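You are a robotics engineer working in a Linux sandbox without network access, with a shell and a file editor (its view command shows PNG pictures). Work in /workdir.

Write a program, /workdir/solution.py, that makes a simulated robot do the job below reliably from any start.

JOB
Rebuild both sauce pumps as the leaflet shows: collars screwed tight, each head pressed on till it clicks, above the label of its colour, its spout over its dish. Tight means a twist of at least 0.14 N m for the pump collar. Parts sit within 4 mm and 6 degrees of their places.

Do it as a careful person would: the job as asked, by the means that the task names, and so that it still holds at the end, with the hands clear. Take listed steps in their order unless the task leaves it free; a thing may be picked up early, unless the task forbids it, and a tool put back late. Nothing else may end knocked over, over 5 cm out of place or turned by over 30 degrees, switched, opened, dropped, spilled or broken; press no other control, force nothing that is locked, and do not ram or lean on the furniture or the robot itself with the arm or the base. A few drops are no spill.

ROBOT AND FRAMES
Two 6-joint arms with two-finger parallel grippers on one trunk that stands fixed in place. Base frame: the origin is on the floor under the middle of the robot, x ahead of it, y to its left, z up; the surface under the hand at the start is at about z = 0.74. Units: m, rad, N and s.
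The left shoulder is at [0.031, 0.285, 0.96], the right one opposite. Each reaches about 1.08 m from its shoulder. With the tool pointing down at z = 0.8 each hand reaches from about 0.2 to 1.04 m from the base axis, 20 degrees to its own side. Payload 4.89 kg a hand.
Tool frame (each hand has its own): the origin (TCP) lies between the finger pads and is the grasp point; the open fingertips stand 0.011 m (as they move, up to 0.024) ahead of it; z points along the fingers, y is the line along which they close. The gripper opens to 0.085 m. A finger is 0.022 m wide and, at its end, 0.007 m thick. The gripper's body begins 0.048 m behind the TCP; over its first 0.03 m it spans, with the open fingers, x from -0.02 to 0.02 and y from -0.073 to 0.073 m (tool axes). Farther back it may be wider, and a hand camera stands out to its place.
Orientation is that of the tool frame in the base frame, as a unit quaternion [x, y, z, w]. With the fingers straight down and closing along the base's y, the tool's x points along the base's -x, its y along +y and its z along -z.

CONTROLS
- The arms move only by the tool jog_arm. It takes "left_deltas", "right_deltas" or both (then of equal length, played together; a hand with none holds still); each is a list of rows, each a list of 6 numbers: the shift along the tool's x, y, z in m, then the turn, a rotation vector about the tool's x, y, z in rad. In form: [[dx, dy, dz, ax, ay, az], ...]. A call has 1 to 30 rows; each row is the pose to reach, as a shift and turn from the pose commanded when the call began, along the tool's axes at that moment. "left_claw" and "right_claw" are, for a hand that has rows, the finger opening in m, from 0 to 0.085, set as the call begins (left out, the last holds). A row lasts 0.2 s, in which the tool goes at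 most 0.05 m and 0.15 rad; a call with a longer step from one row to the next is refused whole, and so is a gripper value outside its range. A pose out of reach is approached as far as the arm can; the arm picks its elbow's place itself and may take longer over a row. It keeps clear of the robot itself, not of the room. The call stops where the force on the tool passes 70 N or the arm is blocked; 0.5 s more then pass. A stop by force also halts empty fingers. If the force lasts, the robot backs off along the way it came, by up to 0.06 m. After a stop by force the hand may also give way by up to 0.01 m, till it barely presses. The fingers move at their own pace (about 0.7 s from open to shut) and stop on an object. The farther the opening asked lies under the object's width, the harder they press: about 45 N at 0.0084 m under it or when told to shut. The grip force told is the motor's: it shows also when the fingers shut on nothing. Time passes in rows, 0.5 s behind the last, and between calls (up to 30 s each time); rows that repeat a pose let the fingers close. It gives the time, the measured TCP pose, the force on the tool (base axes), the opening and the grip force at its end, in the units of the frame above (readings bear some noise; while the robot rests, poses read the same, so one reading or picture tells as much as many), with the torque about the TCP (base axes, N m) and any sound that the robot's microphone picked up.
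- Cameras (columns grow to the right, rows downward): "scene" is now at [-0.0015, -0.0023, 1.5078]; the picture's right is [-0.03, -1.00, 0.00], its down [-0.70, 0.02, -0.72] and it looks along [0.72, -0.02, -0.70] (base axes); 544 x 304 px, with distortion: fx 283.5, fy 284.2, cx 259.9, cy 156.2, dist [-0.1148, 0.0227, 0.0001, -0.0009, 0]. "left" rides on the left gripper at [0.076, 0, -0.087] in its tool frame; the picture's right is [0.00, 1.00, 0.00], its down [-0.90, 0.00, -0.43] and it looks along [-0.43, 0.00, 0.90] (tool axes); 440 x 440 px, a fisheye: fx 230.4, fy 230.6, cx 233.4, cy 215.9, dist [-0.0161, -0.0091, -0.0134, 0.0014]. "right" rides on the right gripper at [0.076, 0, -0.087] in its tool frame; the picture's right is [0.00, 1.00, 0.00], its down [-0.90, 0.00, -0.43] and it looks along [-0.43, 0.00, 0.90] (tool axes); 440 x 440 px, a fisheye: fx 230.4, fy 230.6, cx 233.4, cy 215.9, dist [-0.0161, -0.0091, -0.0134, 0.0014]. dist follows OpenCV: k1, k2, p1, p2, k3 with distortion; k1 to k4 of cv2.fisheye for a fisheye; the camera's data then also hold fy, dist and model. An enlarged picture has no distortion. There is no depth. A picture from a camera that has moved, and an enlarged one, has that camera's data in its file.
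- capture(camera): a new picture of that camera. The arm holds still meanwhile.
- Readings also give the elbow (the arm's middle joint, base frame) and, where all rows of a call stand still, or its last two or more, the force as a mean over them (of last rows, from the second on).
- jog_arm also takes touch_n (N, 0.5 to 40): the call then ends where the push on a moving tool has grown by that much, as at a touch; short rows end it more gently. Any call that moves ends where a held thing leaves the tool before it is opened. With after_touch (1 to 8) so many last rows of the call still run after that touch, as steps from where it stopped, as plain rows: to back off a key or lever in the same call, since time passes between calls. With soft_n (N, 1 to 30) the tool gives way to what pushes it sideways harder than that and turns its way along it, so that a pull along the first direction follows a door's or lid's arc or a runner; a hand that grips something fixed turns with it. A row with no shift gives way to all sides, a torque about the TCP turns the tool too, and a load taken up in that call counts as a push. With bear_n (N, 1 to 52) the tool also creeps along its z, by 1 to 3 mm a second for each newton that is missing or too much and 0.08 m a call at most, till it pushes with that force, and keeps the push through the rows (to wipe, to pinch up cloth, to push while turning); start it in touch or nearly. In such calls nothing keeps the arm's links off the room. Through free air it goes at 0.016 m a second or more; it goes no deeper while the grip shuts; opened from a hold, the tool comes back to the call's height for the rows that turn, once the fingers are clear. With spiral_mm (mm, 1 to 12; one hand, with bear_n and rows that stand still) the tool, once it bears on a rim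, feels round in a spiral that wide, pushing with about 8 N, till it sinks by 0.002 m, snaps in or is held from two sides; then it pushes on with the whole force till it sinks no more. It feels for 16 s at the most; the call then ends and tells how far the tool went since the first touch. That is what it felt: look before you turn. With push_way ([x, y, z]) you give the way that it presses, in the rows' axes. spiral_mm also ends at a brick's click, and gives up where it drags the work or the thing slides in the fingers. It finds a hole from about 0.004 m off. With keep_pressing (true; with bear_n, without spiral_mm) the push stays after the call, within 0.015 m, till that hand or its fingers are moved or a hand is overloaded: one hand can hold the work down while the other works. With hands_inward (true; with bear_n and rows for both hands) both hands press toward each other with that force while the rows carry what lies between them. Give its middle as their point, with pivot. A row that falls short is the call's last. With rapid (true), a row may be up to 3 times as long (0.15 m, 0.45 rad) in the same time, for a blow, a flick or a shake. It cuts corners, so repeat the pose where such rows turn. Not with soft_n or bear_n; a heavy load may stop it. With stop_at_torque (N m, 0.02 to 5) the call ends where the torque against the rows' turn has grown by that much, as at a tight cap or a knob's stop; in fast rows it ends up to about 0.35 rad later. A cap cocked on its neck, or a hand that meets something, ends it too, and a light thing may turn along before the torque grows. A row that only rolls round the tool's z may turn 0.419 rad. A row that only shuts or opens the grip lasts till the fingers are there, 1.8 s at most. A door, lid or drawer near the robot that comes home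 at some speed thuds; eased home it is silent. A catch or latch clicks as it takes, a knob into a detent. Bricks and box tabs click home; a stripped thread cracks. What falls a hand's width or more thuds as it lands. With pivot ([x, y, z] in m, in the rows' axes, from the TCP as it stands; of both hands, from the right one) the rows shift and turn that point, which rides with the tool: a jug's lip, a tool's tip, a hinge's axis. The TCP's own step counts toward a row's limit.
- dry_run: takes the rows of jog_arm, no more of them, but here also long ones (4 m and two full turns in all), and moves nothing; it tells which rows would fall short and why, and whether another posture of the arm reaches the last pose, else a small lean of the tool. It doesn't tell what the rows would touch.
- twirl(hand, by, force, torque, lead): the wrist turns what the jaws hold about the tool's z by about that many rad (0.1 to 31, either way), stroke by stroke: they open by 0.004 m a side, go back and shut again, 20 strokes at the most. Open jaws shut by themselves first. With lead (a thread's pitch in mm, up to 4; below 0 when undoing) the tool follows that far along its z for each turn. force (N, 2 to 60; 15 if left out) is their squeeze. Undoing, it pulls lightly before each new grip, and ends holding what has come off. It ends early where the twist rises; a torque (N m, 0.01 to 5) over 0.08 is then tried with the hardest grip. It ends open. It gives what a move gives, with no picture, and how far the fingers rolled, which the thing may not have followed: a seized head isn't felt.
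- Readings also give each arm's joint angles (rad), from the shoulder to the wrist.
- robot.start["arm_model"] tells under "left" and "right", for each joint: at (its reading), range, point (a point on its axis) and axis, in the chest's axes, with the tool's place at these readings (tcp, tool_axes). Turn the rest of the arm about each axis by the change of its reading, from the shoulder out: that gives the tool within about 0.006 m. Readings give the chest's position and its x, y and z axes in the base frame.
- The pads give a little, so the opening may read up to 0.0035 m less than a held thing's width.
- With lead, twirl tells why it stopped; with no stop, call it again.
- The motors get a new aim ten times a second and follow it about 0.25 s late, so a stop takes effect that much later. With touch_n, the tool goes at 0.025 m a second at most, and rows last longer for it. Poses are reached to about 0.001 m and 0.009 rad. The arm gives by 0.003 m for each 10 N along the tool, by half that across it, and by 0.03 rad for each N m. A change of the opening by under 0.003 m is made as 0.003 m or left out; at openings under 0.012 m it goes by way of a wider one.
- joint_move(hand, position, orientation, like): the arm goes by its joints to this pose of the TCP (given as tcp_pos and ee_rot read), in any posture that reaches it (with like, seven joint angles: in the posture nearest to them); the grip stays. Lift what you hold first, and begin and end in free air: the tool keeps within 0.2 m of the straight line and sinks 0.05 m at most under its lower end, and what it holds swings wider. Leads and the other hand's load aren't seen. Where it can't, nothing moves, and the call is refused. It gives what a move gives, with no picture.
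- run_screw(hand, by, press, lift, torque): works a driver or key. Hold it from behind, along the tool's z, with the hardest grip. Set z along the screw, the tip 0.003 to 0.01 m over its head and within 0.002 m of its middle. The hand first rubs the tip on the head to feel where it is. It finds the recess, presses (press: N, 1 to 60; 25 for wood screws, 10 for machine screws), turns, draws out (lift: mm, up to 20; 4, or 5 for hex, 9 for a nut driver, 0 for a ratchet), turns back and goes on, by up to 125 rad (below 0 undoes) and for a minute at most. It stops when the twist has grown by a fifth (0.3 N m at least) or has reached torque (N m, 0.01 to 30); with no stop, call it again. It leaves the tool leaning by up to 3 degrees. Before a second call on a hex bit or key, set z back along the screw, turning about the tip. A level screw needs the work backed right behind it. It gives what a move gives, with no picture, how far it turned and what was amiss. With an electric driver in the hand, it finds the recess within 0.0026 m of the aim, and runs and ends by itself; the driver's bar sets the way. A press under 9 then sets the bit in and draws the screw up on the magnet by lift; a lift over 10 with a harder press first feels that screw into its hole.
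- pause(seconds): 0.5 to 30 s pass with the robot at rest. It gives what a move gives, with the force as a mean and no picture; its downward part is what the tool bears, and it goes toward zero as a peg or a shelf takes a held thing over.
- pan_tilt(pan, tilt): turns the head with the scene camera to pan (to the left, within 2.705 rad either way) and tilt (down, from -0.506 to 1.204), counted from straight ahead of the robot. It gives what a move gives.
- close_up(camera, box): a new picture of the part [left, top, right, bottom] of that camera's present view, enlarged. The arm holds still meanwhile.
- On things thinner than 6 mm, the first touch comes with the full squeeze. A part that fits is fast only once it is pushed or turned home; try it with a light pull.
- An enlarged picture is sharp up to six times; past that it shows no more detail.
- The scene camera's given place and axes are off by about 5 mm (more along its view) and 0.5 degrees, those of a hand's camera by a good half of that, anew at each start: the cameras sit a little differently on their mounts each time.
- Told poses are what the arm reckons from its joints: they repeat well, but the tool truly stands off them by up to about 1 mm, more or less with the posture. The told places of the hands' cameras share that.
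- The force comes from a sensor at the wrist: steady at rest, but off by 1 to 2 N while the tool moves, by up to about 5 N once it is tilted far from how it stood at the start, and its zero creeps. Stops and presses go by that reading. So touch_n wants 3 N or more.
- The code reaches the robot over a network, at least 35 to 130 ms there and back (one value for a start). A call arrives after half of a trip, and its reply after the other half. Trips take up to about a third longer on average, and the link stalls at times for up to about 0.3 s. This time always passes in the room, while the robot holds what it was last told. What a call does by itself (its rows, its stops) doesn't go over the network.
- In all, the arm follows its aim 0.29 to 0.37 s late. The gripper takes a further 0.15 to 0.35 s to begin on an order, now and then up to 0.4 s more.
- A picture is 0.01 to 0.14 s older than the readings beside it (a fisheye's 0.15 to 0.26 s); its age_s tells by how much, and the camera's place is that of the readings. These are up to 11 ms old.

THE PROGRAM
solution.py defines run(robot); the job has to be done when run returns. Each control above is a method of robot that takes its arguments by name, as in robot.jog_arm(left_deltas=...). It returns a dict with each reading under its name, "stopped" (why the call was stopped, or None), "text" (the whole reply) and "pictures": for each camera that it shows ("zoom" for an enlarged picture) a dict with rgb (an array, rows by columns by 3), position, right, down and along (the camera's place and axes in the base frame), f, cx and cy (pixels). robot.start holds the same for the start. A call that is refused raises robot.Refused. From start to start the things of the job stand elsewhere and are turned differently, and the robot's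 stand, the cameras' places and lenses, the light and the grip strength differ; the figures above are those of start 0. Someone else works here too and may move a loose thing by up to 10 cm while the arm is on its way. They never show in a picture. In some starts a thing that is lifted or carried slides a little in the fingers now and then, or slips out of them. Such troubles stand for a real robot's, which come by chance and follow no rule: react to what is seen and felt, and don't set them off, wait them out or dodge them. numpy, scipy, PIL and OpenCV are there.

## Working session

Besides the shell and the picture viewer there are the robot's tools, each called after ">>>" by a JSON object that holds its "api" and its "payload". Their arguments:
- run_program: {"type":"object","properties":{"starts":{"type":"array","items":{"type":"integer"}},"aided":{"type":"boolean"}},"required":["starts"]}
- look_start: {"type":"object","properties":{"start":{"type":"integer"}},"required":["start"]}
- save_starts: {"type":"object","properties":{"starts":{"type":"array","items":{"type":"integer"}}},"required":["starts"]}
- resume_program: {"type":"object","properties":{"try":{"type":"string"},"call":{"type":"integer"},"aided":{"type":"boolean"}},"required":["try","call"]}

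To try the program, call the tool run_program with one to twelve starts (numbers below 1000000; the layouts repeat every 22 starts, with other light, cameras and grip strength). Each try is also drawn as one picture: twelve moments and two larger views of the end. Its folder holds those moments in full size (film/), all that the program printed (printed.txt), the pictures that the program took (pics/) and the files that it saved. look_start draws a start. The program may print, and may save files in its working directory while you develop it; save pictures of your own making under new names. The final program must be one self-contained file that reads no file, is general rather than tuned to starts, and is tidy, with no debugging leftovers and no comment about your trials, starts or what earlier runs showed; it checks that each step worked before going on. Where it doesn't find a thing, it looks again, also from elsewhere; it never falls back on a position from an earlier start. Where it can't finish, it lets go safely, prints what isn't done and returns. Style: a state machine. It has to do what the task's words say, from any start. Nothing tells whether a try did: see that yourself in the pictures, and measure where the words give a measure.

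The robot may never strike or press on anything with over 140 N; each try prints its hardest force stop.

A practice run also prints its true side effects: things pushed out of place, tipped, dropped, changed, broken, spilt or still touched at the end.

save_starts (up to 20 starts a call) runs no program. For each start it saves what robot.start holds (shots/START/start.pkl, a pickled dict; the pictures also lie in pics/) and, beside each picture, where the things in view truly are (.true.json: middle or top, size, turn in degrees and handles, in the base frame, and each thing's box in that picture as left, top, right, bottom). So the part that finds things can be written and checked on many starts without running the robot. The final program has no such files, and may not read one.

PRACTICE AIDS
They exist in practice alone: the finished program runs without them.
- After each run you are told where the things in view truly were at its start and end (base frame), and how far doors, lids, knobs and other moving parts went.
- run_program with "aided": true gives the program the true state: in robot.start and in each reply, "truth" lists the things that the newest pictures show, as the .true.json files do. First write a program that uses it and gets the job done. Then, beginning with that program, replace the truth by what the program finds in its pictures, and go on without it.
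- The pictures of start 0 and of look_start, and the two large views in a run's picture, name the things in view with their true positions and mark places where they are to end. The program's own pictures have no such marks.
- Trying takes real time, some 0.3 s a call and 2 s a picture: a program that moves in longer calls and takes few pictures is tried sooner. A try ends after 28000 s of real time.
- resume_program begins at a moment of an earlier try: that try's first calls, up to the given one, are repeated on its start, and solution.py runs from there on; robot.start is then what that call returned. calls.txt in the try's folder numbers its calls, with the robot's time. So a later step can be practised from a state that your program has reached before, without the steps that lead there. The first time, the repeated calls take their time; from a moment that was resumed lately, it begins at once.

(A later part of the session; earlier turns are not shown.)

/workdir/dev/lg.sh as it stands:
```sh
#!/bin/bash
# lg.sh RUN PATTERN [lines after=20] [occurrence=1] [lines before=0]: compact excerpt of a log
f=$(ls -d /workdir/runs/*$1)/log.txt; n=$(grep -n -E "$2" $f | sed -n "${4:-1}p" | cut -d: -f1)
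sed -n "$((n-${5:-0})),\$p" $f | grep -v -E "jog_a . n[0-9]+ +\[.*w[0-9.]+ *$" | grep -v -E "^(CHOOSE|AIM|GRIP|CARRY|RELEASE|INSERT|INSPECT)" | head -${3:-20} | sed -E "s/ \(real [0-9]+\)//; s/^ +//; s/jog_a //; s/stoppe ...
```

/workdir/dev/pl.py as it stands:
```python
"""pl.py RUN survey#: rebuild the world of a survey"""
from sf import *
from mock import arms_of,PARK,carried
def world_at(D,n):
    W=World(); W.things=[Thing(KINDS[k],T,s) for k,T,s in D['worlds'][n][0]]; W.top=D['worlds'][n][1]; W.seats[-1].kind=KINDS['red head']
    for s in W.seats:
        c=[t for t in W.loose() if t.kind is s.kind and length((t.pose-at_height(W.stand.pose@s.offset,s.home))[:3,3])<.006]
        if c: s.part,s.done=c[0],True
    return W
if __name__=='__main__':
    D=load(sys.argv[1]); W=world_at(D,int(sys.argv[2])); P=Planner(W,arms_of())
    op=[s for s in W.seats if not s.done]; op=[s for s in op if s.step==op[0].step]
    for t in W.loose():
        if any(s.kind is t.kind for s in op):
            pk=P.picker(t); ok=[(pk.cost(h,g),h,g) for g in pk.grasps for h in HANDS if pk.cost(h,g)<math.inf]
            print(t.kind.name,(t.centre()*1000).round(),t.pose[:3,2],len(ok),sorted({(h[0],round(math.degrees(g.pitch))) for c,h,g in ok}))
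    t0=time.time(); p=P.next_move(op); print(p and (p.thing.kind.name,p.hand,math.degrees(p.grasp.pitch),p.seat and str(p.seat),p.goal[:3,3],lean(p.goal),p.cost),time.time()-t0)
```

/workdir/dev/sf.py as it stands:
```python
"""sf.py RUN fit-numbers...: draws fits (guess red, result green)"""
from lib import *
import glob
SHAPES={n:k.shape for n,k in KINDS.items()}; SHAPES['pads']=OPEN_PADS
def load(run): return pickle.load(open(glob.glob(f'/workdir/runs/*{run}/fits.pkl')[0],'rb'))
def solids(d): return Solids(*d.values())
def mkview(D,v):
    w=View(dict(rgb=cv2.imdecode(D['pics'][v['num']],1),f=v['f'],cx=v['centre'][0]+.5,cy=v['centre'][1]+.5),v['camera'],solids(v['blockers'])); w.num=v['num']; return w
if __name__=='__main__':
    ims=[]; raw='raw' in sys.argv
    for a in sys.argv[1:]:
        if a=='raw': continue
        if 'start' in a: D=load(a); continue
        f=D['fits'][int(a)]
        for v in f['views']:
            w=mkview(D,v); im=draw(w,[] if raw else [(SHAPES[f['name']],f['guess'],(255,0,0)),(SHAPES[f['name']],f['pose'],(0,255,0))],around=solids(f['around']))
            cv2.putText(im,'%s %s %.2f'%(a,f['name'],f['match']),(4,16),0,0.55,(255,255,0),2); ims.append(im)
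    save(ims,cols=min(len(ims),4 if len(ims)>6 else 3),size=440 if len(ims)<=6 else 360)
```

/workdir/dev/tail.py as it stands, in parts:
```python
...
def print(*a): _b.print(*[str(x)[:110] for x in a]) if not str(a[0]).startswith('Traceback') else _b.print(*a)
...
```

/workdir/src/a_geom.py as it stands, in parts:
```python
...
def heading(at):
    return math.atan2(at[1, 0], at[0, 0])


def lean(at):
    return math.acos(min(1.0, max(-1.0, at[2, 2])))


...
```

>>> {"api": "run_program", "payload": {"starts": [22,23,26,27,29,32,34,35], "aided": true}}

```text
start 22: the program ran to its end; ended at 1621 s after 727 calls; force stops 0; side effects: none; picture: runs/018_start22/film.png
truly, at the start (base frame, m): twin pump stand middle [0.827, -0.039, 0.792], turned 85.0 degrees; pump lid middle [0.972, 0.196, 0.753], turned 162.0 degrees; pump barrel middle [0.826, 0.341, 0.809], turned 117.0 degrees; valve ball middle [0.957, 0.394, 0.748], turned -33.0 degrees; pump spring middle [0.617, 0.144, 0.765], turned -178.0 degrees; pump piston middle [0.886, 0.43, 0.784], turned 105.0 degrees; drip dish middle [0.695, 0.213, 0.748], turned -59.0 degrees; pump lid middle [0.942, -0.292, 0.753], turned 76.0 degrees; pump barrel middle [0.725, -0.225, 0.801], turned 87.0 degrees; valve ball middle [0.653, -0.18, 0.748], turned 65.0 degrees; pump spring middle [0.783, -0.544, 0.765], turned -2.0 degrees; pump piston middle [0.967, -0.455, 0.785], turned -1.0 degrees; drip dish middle [0.645, -0.418, 0.748], turned 5.0 degrees; pump collar middle [0.667, -0.047, 0.748], turned -62.0 degrees; cream pump head middle [0.715, 0.412, 0.763], turned -94.0 degrees; pump collar middle [0.807, -0.252, 0.748], turned 35.0 degrees
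truly, at the end (base frame, m): twin pump stand middle [0.786, -0.031, 0.792], turned 85.0 degrees; pump lid middle [0.755, 0.028, 0.851], turned 84.0 degrees; pump barrel middle [0.755, 0.028, 0.822], turned 171.0 degrees; pump spring middle [0.746, -0.085, 0.81], turned -146.0 degrees; pump piston middle [0.746, -0.084, 0.879], turned 85.0 degrees; drip dish middle [0.858, 0.019, 0.76], turned -109.0 degrees; pump lid middle [0.745, -0.083, 0.851], turned 84.0 degrees; pump barrel middle [0.745, -0.084, 0.822], turned -6.0 degrees; valve ball middle [0.755, 0.028, 0.775], turned 118.0 degrees; pump spring middle [0.756, 0.029, 0.81], turned 38.0 degrees; pump piston middle [0.755, 0.028, 0.879], turned 18.0 degrees; drip dish middle [0.847, -0.092, 0.76], turned -136.0 degrees; pump collar middle [0.755, 0.028, 0.879], turned -56.0 degrees; cream pump head middle [0.787, -0.088, 0.933], turned 85.0 degrees; pump collar middle [0.745, -0.084, 0.879], turned 147.0 degrees; red pump head middle [0.797, 0.025, 0.933], turned 85.0 degrees
Both pumps are rebuilt.
drop barrel x2; right arm was stopped: stopped in row 10; drop cream head x3
sim 1621 s, real 1560 s, 727 calls, 285 pics

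start 23: the program ran to its end; ended at 993 s after 437 calls; force stops 0; side effects: none; picture: runs/018_start23/film.png
truly, at the start (base frame, m): twin pump stand middle [0.802, -0.141, 0.792], turned -85.0 degrees; pump lid middle [0.864, 0.089, 0.753], turned 79.0 degrees; pump barrel middle [0.997, 0.254, 0.801], turned 33.0 degrees; valve ball middle [0.925, 0.272, 0.748], turned -168.0 degrees; pump spring middle [0.741, 0.199, 0.773], turned -4.0 degrees; pump piston middle [0.635, 0.171, 0.784], turned -14.0 degrees; drip dish middle [0.632, -0.178, 0.748], turned -28.0 degrees; pump lid middle [0.897, -0.375, 0.753], turned 24.0 degrees; pump barrel middle [1.027, -0.426, 0.801], turned -20.0 degrees; pump spring middle [0.843, -0.58, 0.765], turned 130.0 degrees; pump piston middle [0.706, -0.582, 0.785], turned 141.0 degrees; drip dish middle [0.629, 0.018, 0.748], turned -167.0 degrees; pump collar middle [0.88, 0.344, 0.748], turned 131.0 degrees; cream pump head middle [0.725, 0.347, 0.763], turned -154.0 degrees; pump collar middle [0.712, -0.342, 0.748], turned -177.0 degrees; red pump head middle [0.627, -0.37, 0.763], turned 172.0 degrees
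truly, at the end (base frame, m): twin pump stand middle [0.802, -0.141, 0.792], turned -85.0 degrees; pump lid middle [0.843, -0.194, 0.851], turned -86.0 degrees; pump barrel middle [0.844, -0.195, 0.822], turned 2.0 degrees; pump spring middle [0.843, -0.194, 0.81], turned -97.0 degrees; pump piston middle [0.834, -0.083, 0.879], turned 3.0 degrees; drip dish middle [0.742, -0.203, 0.76], turned -38.0 degrees; pump lid middle [0.834, -0.082, 0.851], turned 94.0 degrees; pump barrel middle [0.834, -0.083, 0.822], turned 3.0 degrees; pump spring middle [0.833, -0.084, 0.81], turned 142.0 degrees; pump piston middle [0.844, -0.194, 0.879], turned 118.0 degrees; drip dish middle [0.732, -0.091, 0.76], turned 47.0 degrees; pump collar middle [0.834, -0.083, 0.879], turned -76.0 degrees; cream pump head middle [0.792, -0.087, 0.933], turned -85.0 degrees; pump collar middle [0.844, -0.195, 0.879], turned 6.0 degrees; red pump head middle [0.802, -0.198, 0.932], turned -85.0 degrees
Both pumps are rebuilt.
drop barrel; drop piston x2
sim 993 s, real 1045 s, 437 calls, 156 pics

start 26: the program ran to its end; ended at 1211 s after 609 calls; force stops 0; side effects: none; picture: runs/018_start26/film.png
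truly, at the start (base frame, m): twin pump stand middle [0.844, 0.057, 0.792], turned -80.0 degrees; pump lid middle [0.841, 0.271, 0.753], turned -82.0 degrees; pump barrel middle [0.957, 0.333, 0.801], turned 136.0 degrees; valve ball middle [0.598, 0.316, 0.748], turned -103.0 degrees; pump spring middle [0.781, 0.532, 0.765], turned -51.0 degrees; pump piston middle [0.748, 0.411, 0.792], turned -105.0 degrees; drip dish middle [0.647, 0.07, 0.748], turned 92.0 degrees; pump lid middle [0.818, -0.153, 0.753], turned -88.0 degrees; pump barrel middle [0.697, -0.426, 0.801], turned -29.0 degrees; valve ball middle [0.89, -0.243, 0.756], turned -163.0 degrees; pump spring middle [1.052, -0.294, 0.765], turned -110.0 degrees; pump piston middle [0.888, -0.418, 0.785], turned 70.0 degrees; drip dish middle [0.628, -0.021, 0.748], turned -12.0 degrees; pump collar middle [0.67, 0.22, 0.748], turned 45.0 degrees; cream pump head middle [0.677, 0.332, 0.763], turned 21.0 degrees; pump collar middle [0.64, 0.143, 0.748], turned 74.0 degrees
truly, at the end (base frame, m): twin pump stand middle [0.795, 0.087, 0.792], turned -81.0 degrees; pump lid middle [0.823, 0.148, 0.851], turned 98.0 degrees; pump barrel middle [0.823, 0.147, 0.822], turned 97.0 degrees; valve ball middle [0.823, 0.147, 0.775], turned -153.0 degrees; pump spring middle [0.823, 0.147, 0.81], turned -87.0 degrees; pump piston middle [0.823, 0.147, 0.879], turned -127.0 degrees; drip dish middle [0.722, 0.132, 0.76], turned -109.0 degrees; pump lid middle [0.839, 0.037, 0.851], turned -82.0 degrees; pump barrel middle [0.84, 0.037, 0.822], turned 8.0 degrees; valve ball middle [0.84, 0.037, 0.775], turned -158.0 degrees; pump spring middle [0.84, 0.036, 0.81], turned -89.0 degrees; pump piston middle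 [0.84, 0.037, 0.879], turned 96.0 degrees; drip dish middle [0.738, 0.022, 0.76], turned -123.0 degrees; pump collar middle [0.823, 0.147, 0.879], turned -97.0 degrees; cream pump head middle [0.782, 0.14, 0.933], turned -81.0 degrees; pump collar middle [0.84, 0.037, 0.879], turned -127.0 degrees
Both pumps are rebuilt.
piston is not where it was; drop piston; drop cream head; drop red head x2
sim 1211 s, real 1201 s, 609 calls, 237 pics

start 27: the program ran to its end; ended at 3199 s after 1578 calls; force stops 0; side effects: twin head garlic on the floor; picture: runs/018_start27/film.png
truly, at the start (base frame, m): twin pump stand middle [0.828, 0.036, 0.792], turned -97.0 degrees; pump lid middle [0.86, 0.28, 0.753], turned -89.0 degrees; pump barrel middle [0.948, 0.421, 0.801], turned 97.0 degrees; valve ball middle [0.983, 0.522, 0.748], turned 175.0 degrees; pump spring middle [0.689, 0.295, 0.765], turned 103.0 degrees; pump piston middle [0.82, 0.533, 0.749], turned -3.0 degrees; drip dish middle [0.637, 0.124, 0.748], turned 142.0 degrees; pump lid middle [1.02, -0.244, 0.753], turned -74.0 degrees; pump barrel middle [0.77, -0.13, 0.801], turned 10.0 degrees; valve ball middle [0.932, -0.382, 0.748], turned 91.0 degrees; pump spring middle [0.842, -0.247, 0.773], turned -58.0 degrees; pump piston middle [0.624, -0.229, 0.785], turned -27.0 degrees; drip dish middle [0.761, -0.219, 0.748], turned 34.0 degrees; pump collar middle [0.743, 0.233, 0.748], turned -162.0 degrees; cream pump head middle [0.631, 0.392, 0.763], turned -21.0 degrees; pump collar middle [0.647, -0.008, 0.748], turned 41.0 degrees
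truly, at the end (base frame, m): twin pump stand middle [0.805, 0.039, 0.792], turned -96.0 degrees; pump lid middle [0.848, 0.091, 0.851], turned 82.0 degrees; pump barrel middle [0.848, 0.091, 0.822], turned 83.0 degrees; pump spring middle [0.848, 0.092, 0.81], turned 123.0 degrees; pump piston middle [0.835, -0.021, 0.879], turned -77.0 degrees; drip dish middle [0.746, 0.102, 0.76], turned -77.0 degrees; pump lid middle [0.835, -0.021, 0.851], turned -98.0 degrees; pump barrel middle [0.835, -0.021, 0.822], turned -98.0 degrees; valve ball middle [0.835, -0.022, 0.775], turned 122.0 degrees; pump spring middle [0.834, -0.021, 0.81], turned -124.0 degrees; pump piston middle [0.848, 0.091, 0.879], turned -33.0 degrees; drip dish middle [0.734, -0.009, 0.76], turned 101.0 degrees; pump collar middle [0.835, -0.021, 0.879], turned -7.0 degrees; cream pump head middle [0.035, 0.536, 0.023], turned 119.0 degrees; pump collar middle [0.848, 0.091, 0.879], turned -115.0 degrees; red pump head middle [0.793, -0.016, 0.933], turned -96.0 degrees
Not done: cream head of the left pump
drop barrel x7; left arm was stopped: stopped in row 5 (; cream head is not where it was; there is no way to fit cream head of the x2; cream head is not in fingers; there is no way to fit cream head of the; cream head is not where it was x2; there is no way to fit cream head of the; cream head is not where it was; there is no way to fit cream head of the; cream head is not where it was x2; there is no way to fit cream head of the; cream head is not where it was x2
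sim 3199 s, real 2793 s, 1578 calls, 707 pics

start 29: the program ran to its end; ended at 2012 s after 989 calls; force stops 1, the hardest at 72 N; side effects: none; picture: runs/018_start29/film.png
truly, at the start (base frame, m): twin pump stand middle [0.816, -0.016, 0.792], turned -88.0 degrees; pump lid middle [0.94, 0.2, 0.753], turned 1.0 degrees; pump barrel middle [0.632, 0.181, 0.801], turned -82.0 degrees; valve ball middle [0.769, 0.16, 0.748], turned 179.0 degrees; pump spring middle [0.944, 0.334, 0.751], turned -116.0 degrees; pump piston middle [0.992, 0.37, 0.784], turned -123.0 degrees; drip dish middle [0.643, 0.063, 0.748], turned 43.0 degrees; pump lid middle [0.903, -0.218, 0.753], turned -104.0 degrees; pump barrel middle [0.655, -0.338, 0.801], turned -119.0 degrees; valve ball middle [0.935, -0.482, 0.748], turned -174.0 degrees; pump spring middle [0.606, -0.028, 0.765], turned -54.0 degrees; pump piston middle [0.658, -0.477, 0.785], turned 150.0 degrees; drip dish middle [0.662, -0.183, 0.748], turned -53.0 degrees; pump collar middle [0.757, 0.445, 0.748], turned -155.0 degrees; cream pump head middle [0.754, 0.428, 0.765], turned -54.0 degrees; pump collar middle [0.922, -0.4, 0.748], turned -97.0 degrees
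truly, at the end (base frame, m): twin pump stand middle [0.806, -0.017, 0.792], turned -88.0 degrees; pump lid middle [0.841, 0.04, 0.851], turned -89.0 degrees; pump barrel middle [0.845, -0.071, 0.822], turned -89.0 degrees; valve ball middle [0.841, 0.04, 0.775], turned 84.0 degrees; pump spring middle [0.844, -0.07, 0.81], turned -40.0 degrees; pump piston middle [0.841, 0.04, 0.879], turned 20.0 degrees; drip dish middle [0.743, -0.075, 0.76], turned -121.0 degrees; pump lid middle [0.845, -0.071, 0.851], turned -89.0 degrees; pump barrel middle [0.841, 0.04, 0.822], turned -89.0 degrees; valve ball middle [0.845, -0.071, 0.775], turned -136.0 degrees; pump spring middle [0.84, 0.04, 0.81], turned -61.0 degrees; pump piston middle [0.845, -0.07, 0.879], turned -163.0 degrees; drip dish middle [0.739, 0.037, 0.76], turned 113.0 degrees; pump collar middle [0.845, -0.071, 0.879], turned -64.0 degrees; cream pump head middle [0.799, 0.039, 0.933], turned -88.0 degrees; pump collar middle [0.841, 0.04, 0.879], turned 136.0 degrees
Both pumps are rebuilt.
drop barrel x2; barrel is not where it was; drop barrel x2; drop piston x3; left arm was stopped: stopped in row 7 (; right arm was stopped: stopped in row 8 
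sim 2012 s, real 1805 s, 989 calls, 392 pics

start 32: the program ran to its end; ended at 931 s after 402 calls; force stops 0; side effects: none; picture: runs/018_start32/film.png
truly, at the start (base frame, m): twin pump stand middle [0.898, -0.009, 0.792], turned 95.0 degrees; pump lid middle [0.884, 0.189, 0.753], turned -84.0 degrees; pump barrel middle [0.844, 0.499, 0.801], turned 51.0 degrees; valve ball middle [0.623, 0.29, 0.748], turned 156.0 degrees; pump spring middle [0.985, 0.334, 0.765], turned -74.0 degrees; pump piston middle [0.804, 0.248, 0.749], turned -39.0 degrees; drip dish middle [0.706, 0.179, 0.748], turned -73.0 degrees; pump lid middle [0.945, -0.212, 0.753], turned -94.0 degrees; pump barrel middle [0.673, -0.465, 0.801], turned -158.0 degrees; pump spring middle [0.784, -0.468, 0.765], turned -18.0 degrees; pump piston middle [0.936, -0.336, 0.785], turned 55.0 degrees; drip dish middle [0.674, -0.131, 0.748], turned 26.0 degrees; pump collar middle [0.667, -0.027, 0.748], turned 52.0 degrees; cream pump head middle [0.686, 0.405, 0.771], turned -167.0 degrees; pump collar middle [0.641, -0.256, 0.748], turned -176.0 degrees; red pump head middle [0.656, -0.357, 0.765], turned 67.0 degrees
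truly, at the end (base frame, m): twin pump stand middle [0.807, -0.01, 0.792], turned 94.0 degrees; pump lid middle [0.775, -0.069, 0.851], turned -87.0 degrees; pump barrel middle [0.766, 0.043, 0.822], turned 3.0 degrees; pump spring middle [0.774, -0.068, 0.81], turned -61.0 degrees; pump piston middle [0.767, 0.043, 0.879], turned -16.0 degrees; drip dish middle [0.869, 0.051, 0.76], turned -54.0 degrees; pump lid middle [0.766, 0.043, 0.851], turned -87.0 degrees; pump barrel middle [0.775, -0.068, 0.822], turned -177.0 degrees; pump spring middle [0.766, 0.043, 0.81], turned 10.0 degrees; pump piston middle [0.775, -0.068, 0.879], turned 73.0 degrees; drip dish middle [0.878, -0.06, 0.76], turned -119.0 degrees; pump collar middle [0.766, 0.043, 0.879], turned -126.0 degrees; cream pump head middle [0.817, -0.065, 0.933], turned 95.0 degrees; pump collar middle [0.775, -0.068, 0.879], turned 33.0 degrees; red pump head middle [0.809, 0.047, 0.932], turned 94.0 degrees
Both pumps are rebuilt.

sim 931 s, real 999 s, 402 calls, 134 pics

start 34: the program ran to its end; ended at 1589 s after 730 calls; force stops 0; side effects: none; picture: runs/018_start34/film.png
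truly, at the start (base frame, m): twin pump stand middle [0.884, -0.075, 0.792], turned 4.0 degrees; pump lid middle [0.977, 0.13, 0.753], turned 13.0 degrees; pump barrel middle [0.69, 0.196, 0.801], turned -165.0 degrees; valve ball middle [0.747, 0.332, 0.748], turned -37.0 degrees; pump spring middle [0.875, 0.103, 0.765], turned 156.0 degrees; pump piston middle [0.932, 0.414, 0.784], turned -40.0 degrees; drip dish middle [0.703, -0.143, 0.748], turned -20.0 degrees; pump lid middle [0.917, -0.299, 0.753], turned -24.0 degrees; pump barrel middle [0.818, -0.44, 0.809], turned -74.0 degrees; valve ball middle [0.887, -0.458, 0.756], turned -36.0 degrees; pump spring middle [1.118, -0.394, 0.765], turned 22.0 degrees; pump piston middle [0.799, -0.605, 0.785], turned -13.0 degrees; drip dish middle [0.791, 0.112, 0.748], turned 131.0 degrees; pump collar middle [0.705, 0.093, 0.748], turned 9.0 degrees; cream pump head middle [0.743, 0.274, 0.765], turned 90.0 degrees; pump collar middle [0.728, -0.566, 0.748], turned 1.0 degrees
truly, at the end (base frame, m): twin pump stand middle [0.786, -0.077, 0.792], turned 4.0 degrees; pump lid middle [0.839, -0.037, 0.851], turned 3.0 degrees; pump barrel middle [0.727, -0.045, 0.822], turned 94.0 degrees; valve ball middle [0.728, -0.044, 0.775], turned 141.0 degrees; pump spring middle [0.726, -0.044, 0.81], turned 96.0 degrees; pump piston middle [0.728, -0.044, 0.879], turned -69.0 degrees; drip dish middle [0.846, -0.139, 0.76], turned 59.0 degrees; pump lid middle [0.727, -0.044, 0.851], turned 3.0 degrees; pump barrel middle [0.84, -0.037, 0.822], turned -180.0 degrees; valve ball middle [0.839, -0.037, 0.775], turned 67.0 degrees; pump piston middle [0.84, -0.037, 0.879], turned 24.0 degrees; drip dish middle [0.734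, -0.147, 0.76], turned 59.0 degrees; pump collar middle [0.84, -0.037, 0.879], turned -155.0 degrees; cream pump head middle [0.732, -0.086, 0.932], turned 5.0 degrees; pump collar middle [0.727, -0.045, 0.879], turned -56.0 degrees; red pump head middle [0.843, -0.078, 0.933], turned 4.0 degrees
Both pumps are rebuilt.
part does not stay put in fingers; drop piston x2; row 1 steps farther than a row can; nothing ; drop cream head; drop red head x2
sim 1588 s, real 1500 s, 729 calls, 269 pics

start 35: the program ran to its end; ended at 1614 s after 787 calls; force stops 0; side effects: none; picture: runs/018_start35/film.png
truly, at the start (base frame, m): twin pump stand middle [0.907, 0.087, 0.792], turned 95.0 degrees; pump lid middle [0.969, 0.368, 0.753], turned -165.0 degrees; pump barrel middle [0.743, 0.566, 0.801], turned 148.0 degrees; valve ball middle [0.629, 0.191, 0.748], turned -18.0 degrees; pump spring middle [0.759, 0.466, 0.773], turned 108.0 degrees; pump piston middle [0.662, 0.294, 0.784], turned 144.0 degrees; drip dish middle [0.803, -0.111, 0.748], turned 172.0 degrees; pump lid middle [0.749, -0.465, 0.753], turned -112.0 degrees; pump barrel middle [0.743, 0.006, 0.801], turned -149.0 degrees; valve ball middle [0.675, -0.216, 0.748], turned -2.0 degrees; pump spring middle [0.747, -0.216, 0.751], turned -8.0 degrees; pump piston middle [0.887, -0.128, 0.784], turned 151.0 degrees; drip dish middle [0.683, -0.158, 0.748], turned 93.0 degrees; pump collar middle [0.729, 0.203, 0.748], turned -173.0 degrees; cream pump head middle [0.881, 0.254, 0.763], turned -87.0 degrees; pump collar middle [0.671, 0.062, 0.748], turned 47.0 degrees
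truly, at the end (base frame, m): twin pump stand middle [0.808, 0.107, 0.792], turned 95.0 degrees; pump lid middle [0.766, 0.159, 0.851], turned 94.0 degrees; pump barrel middle [0.777, 0.048, 0.822], turned 94.0 degrees; valve ball middle [0.777, 0.048, 0.775], turned 105.0 degrees; pump spring middle [0.777, 0.049, 0.81], turned 42.0 degrees; pump piston middle [0.777, 0.048, 0.879], turned 116.0 degrees; drip dish middle [0.879, 0.058, 0.76], turned -152.0 degrees; pump lid middle [0.776, 0.047, 0.851], turned -86.0 degrees; pump barrel middle [0.765, 0.158, 0.822], turned 95.0 degrees; valve ball middle [0.765, 0.157, 0.775], turned 146.0 degrees; pump spring middle [0.765, 0.158, 0.81], turned -26.0 degrees; pump piston middle [0.765, 0.158, 0.879], turned 8.0 degrees; drip dish middle [0.868, 0.168, 0.76], turned 99.0 degrees; pump collar middle [0.777, 0.048, 0.879], turned 27.0 degrees; cream pump head middle [0.818, 0.052, 0.934], turned 95.0 degrees; pump collar middle [0.765, 0.158, 0.879], turned 126.0 degrees
Both pumps are rebuilt.
stand is not where it was; drop piston x3; drop red head x2; right arm was stopped: stopped in row 8 ; drop red head
sim 1614 s, real 1494 s, 787 calls, 311 pics
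```

```bash
cd /workdir && echo ==27; dev/lg.sh 018_start27 "left the tool" 12 1 14 | grep -v "^fit" ; grep -E -B8 "#[0-9]+ .*held thing" runs/018_start27/log.txt | grep -E "#|APPR" | cut -c1-150 | tail -4; echo ==29; grep -E -B6 "TROUBLE.*arm was stopped" runs/018_start29/log.txt | grep -v "fit[0-9]" | cut -c1-200;  echo ==34; grep -E -B3 "row 1 steps" runs/018_start34/log.txt | cut -c1-200 | head -5
```

```text
==27
#920 1949s twirl r n0 {'hand': 'right', 'by': 18.0, 'force': 15.0, 'torque': 0.22, 'lead': 3.0} [835.8 -20.8 897.6] F [-1.1 0.3 -0.3] w60.7 the twist at the wrist ro
APPROACH 1950s cream head left pitch 0 at [647 431 740] -> cream head of the left [848 90 917]
#926 1962s l n9 {t6.0} [647.2 432.1 793.4] F [0.3 0.4 0.9] w53.5  
#927 1964s l n1 {0.0} [646.5 431.5 793.8] F [0.6 0.2 -0.8] w39.3  
#929 1969s l n26  [743.5 392.9 831.0] F [0.2 1.0 0.5] w0.0 stopped in row 5 (left hand): the held thing left the tool;  
!! TROUBLE Trouble('the left arm was stopped: stopped in row 5 (left hand): the held thing left the tool; the commanded pose is now the measured one')
?? SETBACK the left arm was stopped: stopped in row 5 (left hand): the held thing left the tool; the commanded pose is now the measured one
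RECOVER 1969s cream head left pitch 0 at [645 431 740] -> cream head of the left [848 90 917]
#930 1970s pause r n0 {'seconds': 1.0} [452.0 -621.0 1119.8] F [-1.6 0.5 -0.7] w60.7  ['heard: thud, thud']
#931 1972s l n1 {0.052000000000000005} [743.6 393.0 830.8] F [0.8 -0.3 0.7] w52.0  
      #926 1962s jog_a l n9 {'touch_n': 6.0} [647.2 432.1 793.4] F [0.3 0.4 0.9] T [-0.04 0.03 0.03] w53.5  
      #927 1964s jog_a l n1 {'left_claw': 0.0} [646.5 431.5 793.8] F [0.6 0.2 -0.8] T [0.01 0.06 0.02] w39.3  
      #928 1965s jog_a l n3  [673.0 431.1 828.6] F [0.1 0.7 -0.5] T [-0.08 -0.01 0.02] w39.3  
      #929 1969s jog_a l n26  [743.5 392.9 831.0] F [0.2 1.0 0.5] T [-0.14 0.02 0.02] w0.0 stopped in row 5 (left hand): the held thing left the tool;
==29
GRIP 1413s (real 1201) 
      #765 1416s jog_a l n9 {'touch_n': 6.0} [697.1 174.0 825.5] F [1.1 0.6 0.3] T [-0.09 0.12 0.02] w24.3  
      #766 1418s jog_a l n1 {'left_claw': 0.0} [697.1 174.0 825.5] F [1.1 0.7 0.0] T [-0.09 0.11 0.02] w11.9  
      #767 1419s jog_a l n3  [696.9 173.9 860.6] F [0.4 0.5 -1.3] T [-0.08 0.03 0.01] w11.9  
CARRY 1419s (real 1204) 
      #768 1422s jog_a l n18  [794.6 165.4 861.4] F [1.0 0.3 0.3] T [-0.08 0.11 0.00] w0.0 stopped in row 7 (left hand): the held thing left the tool;  
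  !! TROUBLE Trouble('the left arm was stopped: stopped in row 7 (left hand): the held thing left the tool; the commanded pose is now the measured one')
--
GRIP 1562s (real 1307) 
      #843 1566s jog_a r n9 {'touch_n': 6.0} [923.4 -399.8 768.3] F [0.5 -0.3 1.0] T [-0.01 0.12 0.02] w54.3  
      #844 1568s jog_a r n1 {'right_claw': 0.0} [923.6 -399.1 768.3] F [0.9 -0.2 0.7] T [-0.03 0.18 0.00] w41.6  
      #845 1569s jog_a r n3  [923.7 -399.1 802.5] F [0.7 -0.5 0.3] T [0.04 0.12 0.03] w41.6  
CARRY 1569s (real 1310) 
      #846 1574s jog_a r n26  [873.2 -316.2 836.7] F [-3.1 1.0 23.9] T [-0.62 0.31 -0.04] w28.4 stopped in row 8 (right hand): the force on the tool passed  
  !! TROUBLE Trouble('the right arm was stopped: stopped in row 8 (right hand): the force on the tool passed its limit at 72 N (the readings are from after the stop); the commanded pose is now the mea
==34
      #498 1110s jog_a l n3  [701.5 274.8 830.5] F [-0.3 -0.5 -1.2] T [0.08 0.01 -0.01] w39.5  
CARRY 1110s (real 1077) 
      #499 1115s jog_a l n18  [787.3 179.5 829.8] F [-0.3 -0.6 -0.3] T [0.06 0.01 0.00] w24.4 stopped in row 7 (left hand): the held thing left the tool;  
  !! TROUBLE Refused('row 1 steps farther than a row can; nothing moved')
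  ?? SETBACK row 1 steps farther than a row can; nothing moved
```

```bash
cd /workdir && grep -A7 "#846 " runs/018_start29/log.txt | cut -c1-330 | tail -5; sed -n '/^846/p;/^ *846/p' runs/018_start29/calls.txt | cut -c1-300; ls runs/018_start29; cd dev; python - <<'EOF'
from pl import *
D=load('018_start29')
n=[i for i,s in enumerate(D['surveys']) if s[0]['num']>846][0]; print(n)
for k,T,s in D['worlds'][n][0]:
    if 'rack' in k or 'head' in k or 'collar' in k: print(k,(T[:3,3]*1000).round(),round(math.degrees(heading(T))),round(math.degrees(lean(T))),round(s,2))
for k,T,s in D['worlds'][n-1][0]:
    if 'head' in k : print('before',k,(T[:3,3]*1000).round(),round(math.degrees(heading(T))),round(math.degrees(lean(T))),round(s,2))
EOF
```

```text
RECOVER 1574s (real 1317) collar right pitch -10 at [922 -400 741] -> collar of the right pump [845 -71 878] cost 0.73
      #847 1575s pause r n0 {'seconds': 1.0} [881.9 -334.7 829.8] F [0.5 -0.3 0.3] T [0.04 0.10 0.02] w0.0  
      #848 1577s jog_a r n1 {'right_claw': 0.054000000000000006} [881.8 -334.7 829.9] F [0.6 -0.3 0.4] T [0.04 0.12 0.02] w54.3  
SURVEY 1577s (real 1318) 
  found: red head [983 -322 762] 0.61 FALSE | true: valve ball [843 41 775] tilt 34; pump spring [846 -71 810] tilt 180; valve ball [846 -71 775] tilt 11
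846 1573.6 s jog_arm
846 1573.6 s jog_arm
calls.txt
film
film.png
fits.pkl
log.txt
pics
printed.txt
solution.py
13
left rack [ 793. -354.  740.] 90 0 0.36
right rack [793. 352. 740.] 91 0 0.29
red head [ 941. -322.  740.] 91 1 0.61
cream head [788. 453. 741.] -54 0 0.58
collar [1045. -450.  741.] 0 0 0.69
collar [757. 445. 740.] 0 0 0.57
before red head [ 940. -320.  741.] 91 1 0.56
before cream head [788. 453. 741.] -54 0 0.61
```

```bash
cd /workdir && W=175 dev/lg.sh 018_start34 "does not stay put" 22 1 46 | grep -v "^#" | head -14; grep -h -A1 -E "jog_a . n1 \{'(left|right)_claw': 0.0\}" runs/018*/log.txt runs/016*/log.txt | grep -o "0.0} .* w[0-9.]*" | sed 's/.* w//' | sort -n | awk '{k=int($1*2+.5)/2; c[k]++} END{for(k in c) print k":"c[k]}' | sort -n | tr '\n' ' '
```

```text
fit85 barrel [185] m0.09 n89 d [0.1 -0.1 -0.2] [0.2 0.1 -1.8] at [839.3 -51.0 154.5] err[0.2 -7.0 18.9] yaw 84.8/-2.0 tilt 8.5/1
fit86 barrel [185] m0.09 n87 d [0.2 -0.0 0.2] [0.0 -0.0 -0.6] at [838.6 -50.8 154.1] err[-0.1 -6.9 18.5] yaw 95.3/-2.0 tilt 8.3/1
fit87 barrel [185] m0.06 n87 d [0.1 0.0 0.1] [0.0 -0.0 -0.9] at [838.7 -50.7 154.2] err[-0.1 -6.9 18.6] yaw 72.3/-2.0 tilt 8.3/1
fit88 barrel [185] m0.08 n87 d [-0.6 -0.3 0.8] [0.1 0.5 -1.3] at [839.2 -51.1 153.7] err[0.4 -6.7 18.0] yaw 84.3/-2.0 tilt 8.9/1
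fit89 barrel [185] m0.14 n77 d [-3.3 -0.2 -1.4] [0.1 2.7 -1.5] at [839.1 -52.3 156.7] err[0.5 -5.6 20.6] yaw 96.2/-2.0 tilt 11.0/1
fit90 barrel [185] m0.07 n85 d [0.3 -0.1 -0.2] [0.1 -0.0 -1.1] at [838.9 -50.9 154.6] err[0.1 -7.1 18.9] yaw 72.6/-2.0 tilt 8.3/1
fit91 barrel [185] m0.38 n112 d [1.0 0.1 17.0] [-0.4 -8.8 0.4] at [839.6 -35.1 136.1] err[0.3 -0.6 1.1] yaw 82.8/-2.0 tilt 0.5/1
fit92 barrel [185] m0.40 n113 d [1.0 0.1 17.0] [-0.4 -8.8 0.7] at [839.6 -35.1 136.1] err[0.3 -0.6 1.1] yaw 94.0/-2.0 tilt 0.5/1
fit93 barrel [185] m0.27 n110 d [2.6 -0.0 14.0] [-0.3 -9.3 0.1] at [839.7 -35.8 139.1] err[0.3 -1.8 4.1] yaw 71.7/-2.0 tilt 1.0/1
fit94 lid [180, 185] m0.42 n193 d [0.1 -0.0 0.0] [0.0 -0.0 -0.0] at [839.2 -36.2 98.0] err[0.2 -0.2 0.0] yaw 3.6/4.0 tilt 0.0/0
fit95 barrel [187] m0.06 n87 d [-0.5 0.1 -0.1] [0.1 -0.1 -0.7] at [841.0 -51.8 155.5] err[0.9 -5.5 18.8] yaw 94.4/9.0 tilt 8.8/0
fit96 barrel [187] m0.06 n83 d [-0.5 -0.2 0.0] [-0.1 -0.0 -0.3] at [840.8 -51.8 155.3] err[0.9 -5.5 18.6] yaw 105.6/9.0 tilt 8.8/0
fit97 barrel [187] m0.06 n86 d [0.1 -0.1 0.1] [0.0 0.0 -0.3] at [840.9 -52.5 155.3] err[0.9 -6.1 18.5] yaw 82.4/9.0 tilt 8.9/0
fit98 barrel [187] m0.12 n77 d [-4.0 -0.2 -1.8] [-0.0 0.7 -1.0] at [841.0 -49.6 157.5] err[0.9 -2.6 20.6] yaw 94.7/9.0 tilt 9.6/0
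0:39 10:2 11.5:16 12:41 15.5:6 16:26 20:27 21.5:4 22:14 22.5:24 29:5 29.5:50 38.5:2 39:8 39.5:35 40:7 40.5:2 41:3 41.5:19 42:13 48:33 49.5:8 50:2 50.5:6 51:3 51.5:6 52:15 
```

```bash
cd /workdir && wc -l src/*.py && cat build.sh
```

```text
   107 src/a_geom.py
   129 src/b_solids.py
    81 src/c_shapes.py
   108 src/c_zgripper.py
   143 src/d_vision.py
    70 src/e_kinds.py
   231 src/f_search.py
   473 src/g_plan.py
   114 src/h_rig.py
   537 src/i_job.py
  1993 total
#!/bin/bash
# build.sh [dev]  -> solution.py
cd /workdir
python3 - "$@" <<'P'
import glob,sys
parts=[open(f).read().strip('\n') for f in sorted(glob.glob('src/*.py'))]
s='\n\n\n'.join(parts)+'\n'
if 'dev' in sys.argv: s+=open('dev/tail.py').read().replace('@OPT@','dict(%s)'%','.join(sys.argv[2:]))
open('solution.py','w').write(s); compile(s,'solution.py','exec'); print(len(s.split('\n')),'lines')
P
```

```bash
cd /workdir && cat src/h_rig.py
```

```text
# ---------------------------------------------------------------------------------------------
# Moving and looking
# ---------------------------------------------------------------------------------------------

class Trouble(Exception):
    """A step did not work out."""


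class Hand:
    """One arm with its gripper and camera. The load is what it holds, in the tool frame."""

    def __init__(self, robot, name):
        self.robot, self.name, self.side = robot, name, 1 if name == "left" else -1
        self.arm = Arm(robot.start["arm_model"][name], np.array(robot.start["chest position"]))
        self.lens = robot.start["pictures"][name]
        self.read(robot.start)
        self.mount = inverse(self.tool) @ camera_pose(self.lens)
        self.told_mounts = [self.mount]
        self.load = NOTHING

    def read(self, reply):
        self.tool = pose(reply[f"{self.name}_tcp_pos"], Rotation.from_quat(reply[f"{self.name}_ee_rot"]).as_rotvec())
        self.force = np.array(reply[f"{self.name}_contact_force"])
        self.width = reply[f"{self.name}_grip_width"]

    def fingers(self):
        return fingers(round(max(self.width, 0.0), 3))

    def body(self):
        return gripper(round(max(self.width, 0.0), 3)) + CAMERA_BODY + self.load

    def is_at(self, goal):
        error = inverse(self.tool) @ goal
        return length(error[:3, 3]) < 4 * MM and length(rotation_vector(error)) < 0.03

    def path(self, corners, step=0.044, turn=0.135):
        """Rows through the corners. Sharp ones and the last are repeated, so that the arm does not cut them."""
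        stops, poses = [self.tool, *corners], []
        legs = unit(np.diff([stop[:3, 3] for stop in stops + stops[-1:]], axis=0))
        for start, goal, leg, next_leg in zip(stops, corners, legs, legs[1:]):
            poses += self.arm.line(start, goal, step, turn) + [goal] * bool(leg @ next_leg < 0.85)
        return poses

    def move(self, *corners):
        """Move through free air."""
        for way in (corners, corners[-1:]):
            stopped = jog({self: self.path(way) + [way[-1]]})["stopped"]
            if stopped:
                raise Trouble(f"the {self.name} arm was stopped: {stopped}")
            if self.is_at(corners[-1]):
                return
        raise Trouble(f"the {self.name} arm fell short of its goal")

    def feel(self, *corners, force=6.0):
        """Move slowly; True if something is touched on the way."""
        return bool(jog({self: self.path(corners, 0.01, 0.05)}, touch_n=force)["stopped"])

    def set_opening(self, opening):
        return jog({self: [self.tool]}, **{f"{self.name}_claw": min(opening, WIDE_OPEN)})

    def picture(self, points, margin):
        """An enlarged picture of the points with a margin round them."""
        seen = local(self.tool @ self.mount, points)
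        angles = np.arctan2(length(seen[:, :2]), seen[:, 2])[:, None] * unit(seen[:, :2])
        pixels = np.clip(self.lens["f"] * angles + (self.lens["cx"], self.lens["cy"]), 0, 440)
        half = np.ptp(pixels, axis=0).max() / 2 + self.lens["f"] * math.atan(margin / length(seen).mean())
        half = min(max(half, 37), 170)
        middle = np.clip((pixels.min(axis=0) + pixels.max(axis=0)) / 2, half, 440 - half)
        picture = self.robot.close_up(camera=self.name, box=[*(middle - half).tolist(), *(middle + half).tolist()])["pictures"]["zoom"]
        self.told_mounts.append(inverse(self.tool) @ camera_pose(picture))
        self.tool = camera_pose(picture) @ inverse(np.mean(self.told_mounts, axis=0))
        return picture

    def look(self, points, margin=10 * MM):
        picture = self.picture(points, margin)
        return View(picture, self.tool @ self.mount, self.fingers().moved(self.tool))


def camera_pose(picture):
    return rigid(frame(picture["position"], picture["right"], picture["down"], picture["along"]))


def jog(paths, **options):
    """Take each hand through its list of poses, until the lists end or the robot stops."""
    count = max(len(path) for path in paths.values())
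    for first in range(0, count, 30):
        rows = {}
        for hand, path in paths.items():
            steps = [inverse(hand.tool) @ at for at in (path + path[-1:] * count)[first:min(count, first + 30)]]
            rows[f"{hand.name}_deltas"] = [[*step[:3, 3].tolist(), *rotation_vector(step).tolist()] for step in steps]
        reply = hand.robot.jog_arm(**rows, **options)
        for hand in paths:
            hand.read(reply)
        if reply["stopped"]:
            break
    return reply


def park_pose(hand):
    return pose((0.45, 0.62 * hand.side, 1.12)) @ POINTING_DOWN


def survey_stops(hand, round_number):
    """Points on the table and the tool poses that look at them; each round uses other places."""
    dx, dy = 0.03 * math.sin(2.2 * round_number), 0.05 * math.sin(1.3 * round_number)
    across = np.array([0.27, 0.09, -0.09, -0.27]) + 0.35 * hand.side + dy
    stops = []
    for x, distance, slant, row in ((0.69, 0.39, 0.175, across), (0.99, 0.44, 0.52, across[::-1])):
        for y in row:
            target = np.array([x + dx, y, TABLE])
            tool = turn_y(CAMERA_PITCH - slant - 0.26) @ POINTING_DOWN
            eye = target + distance * np.array([-math.sin(slant), 0, math.cos(slant)])
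            stops.append((target, pose(eye - place(tool, CAMERA[:3, 3])) @ tool))
    return stops
```

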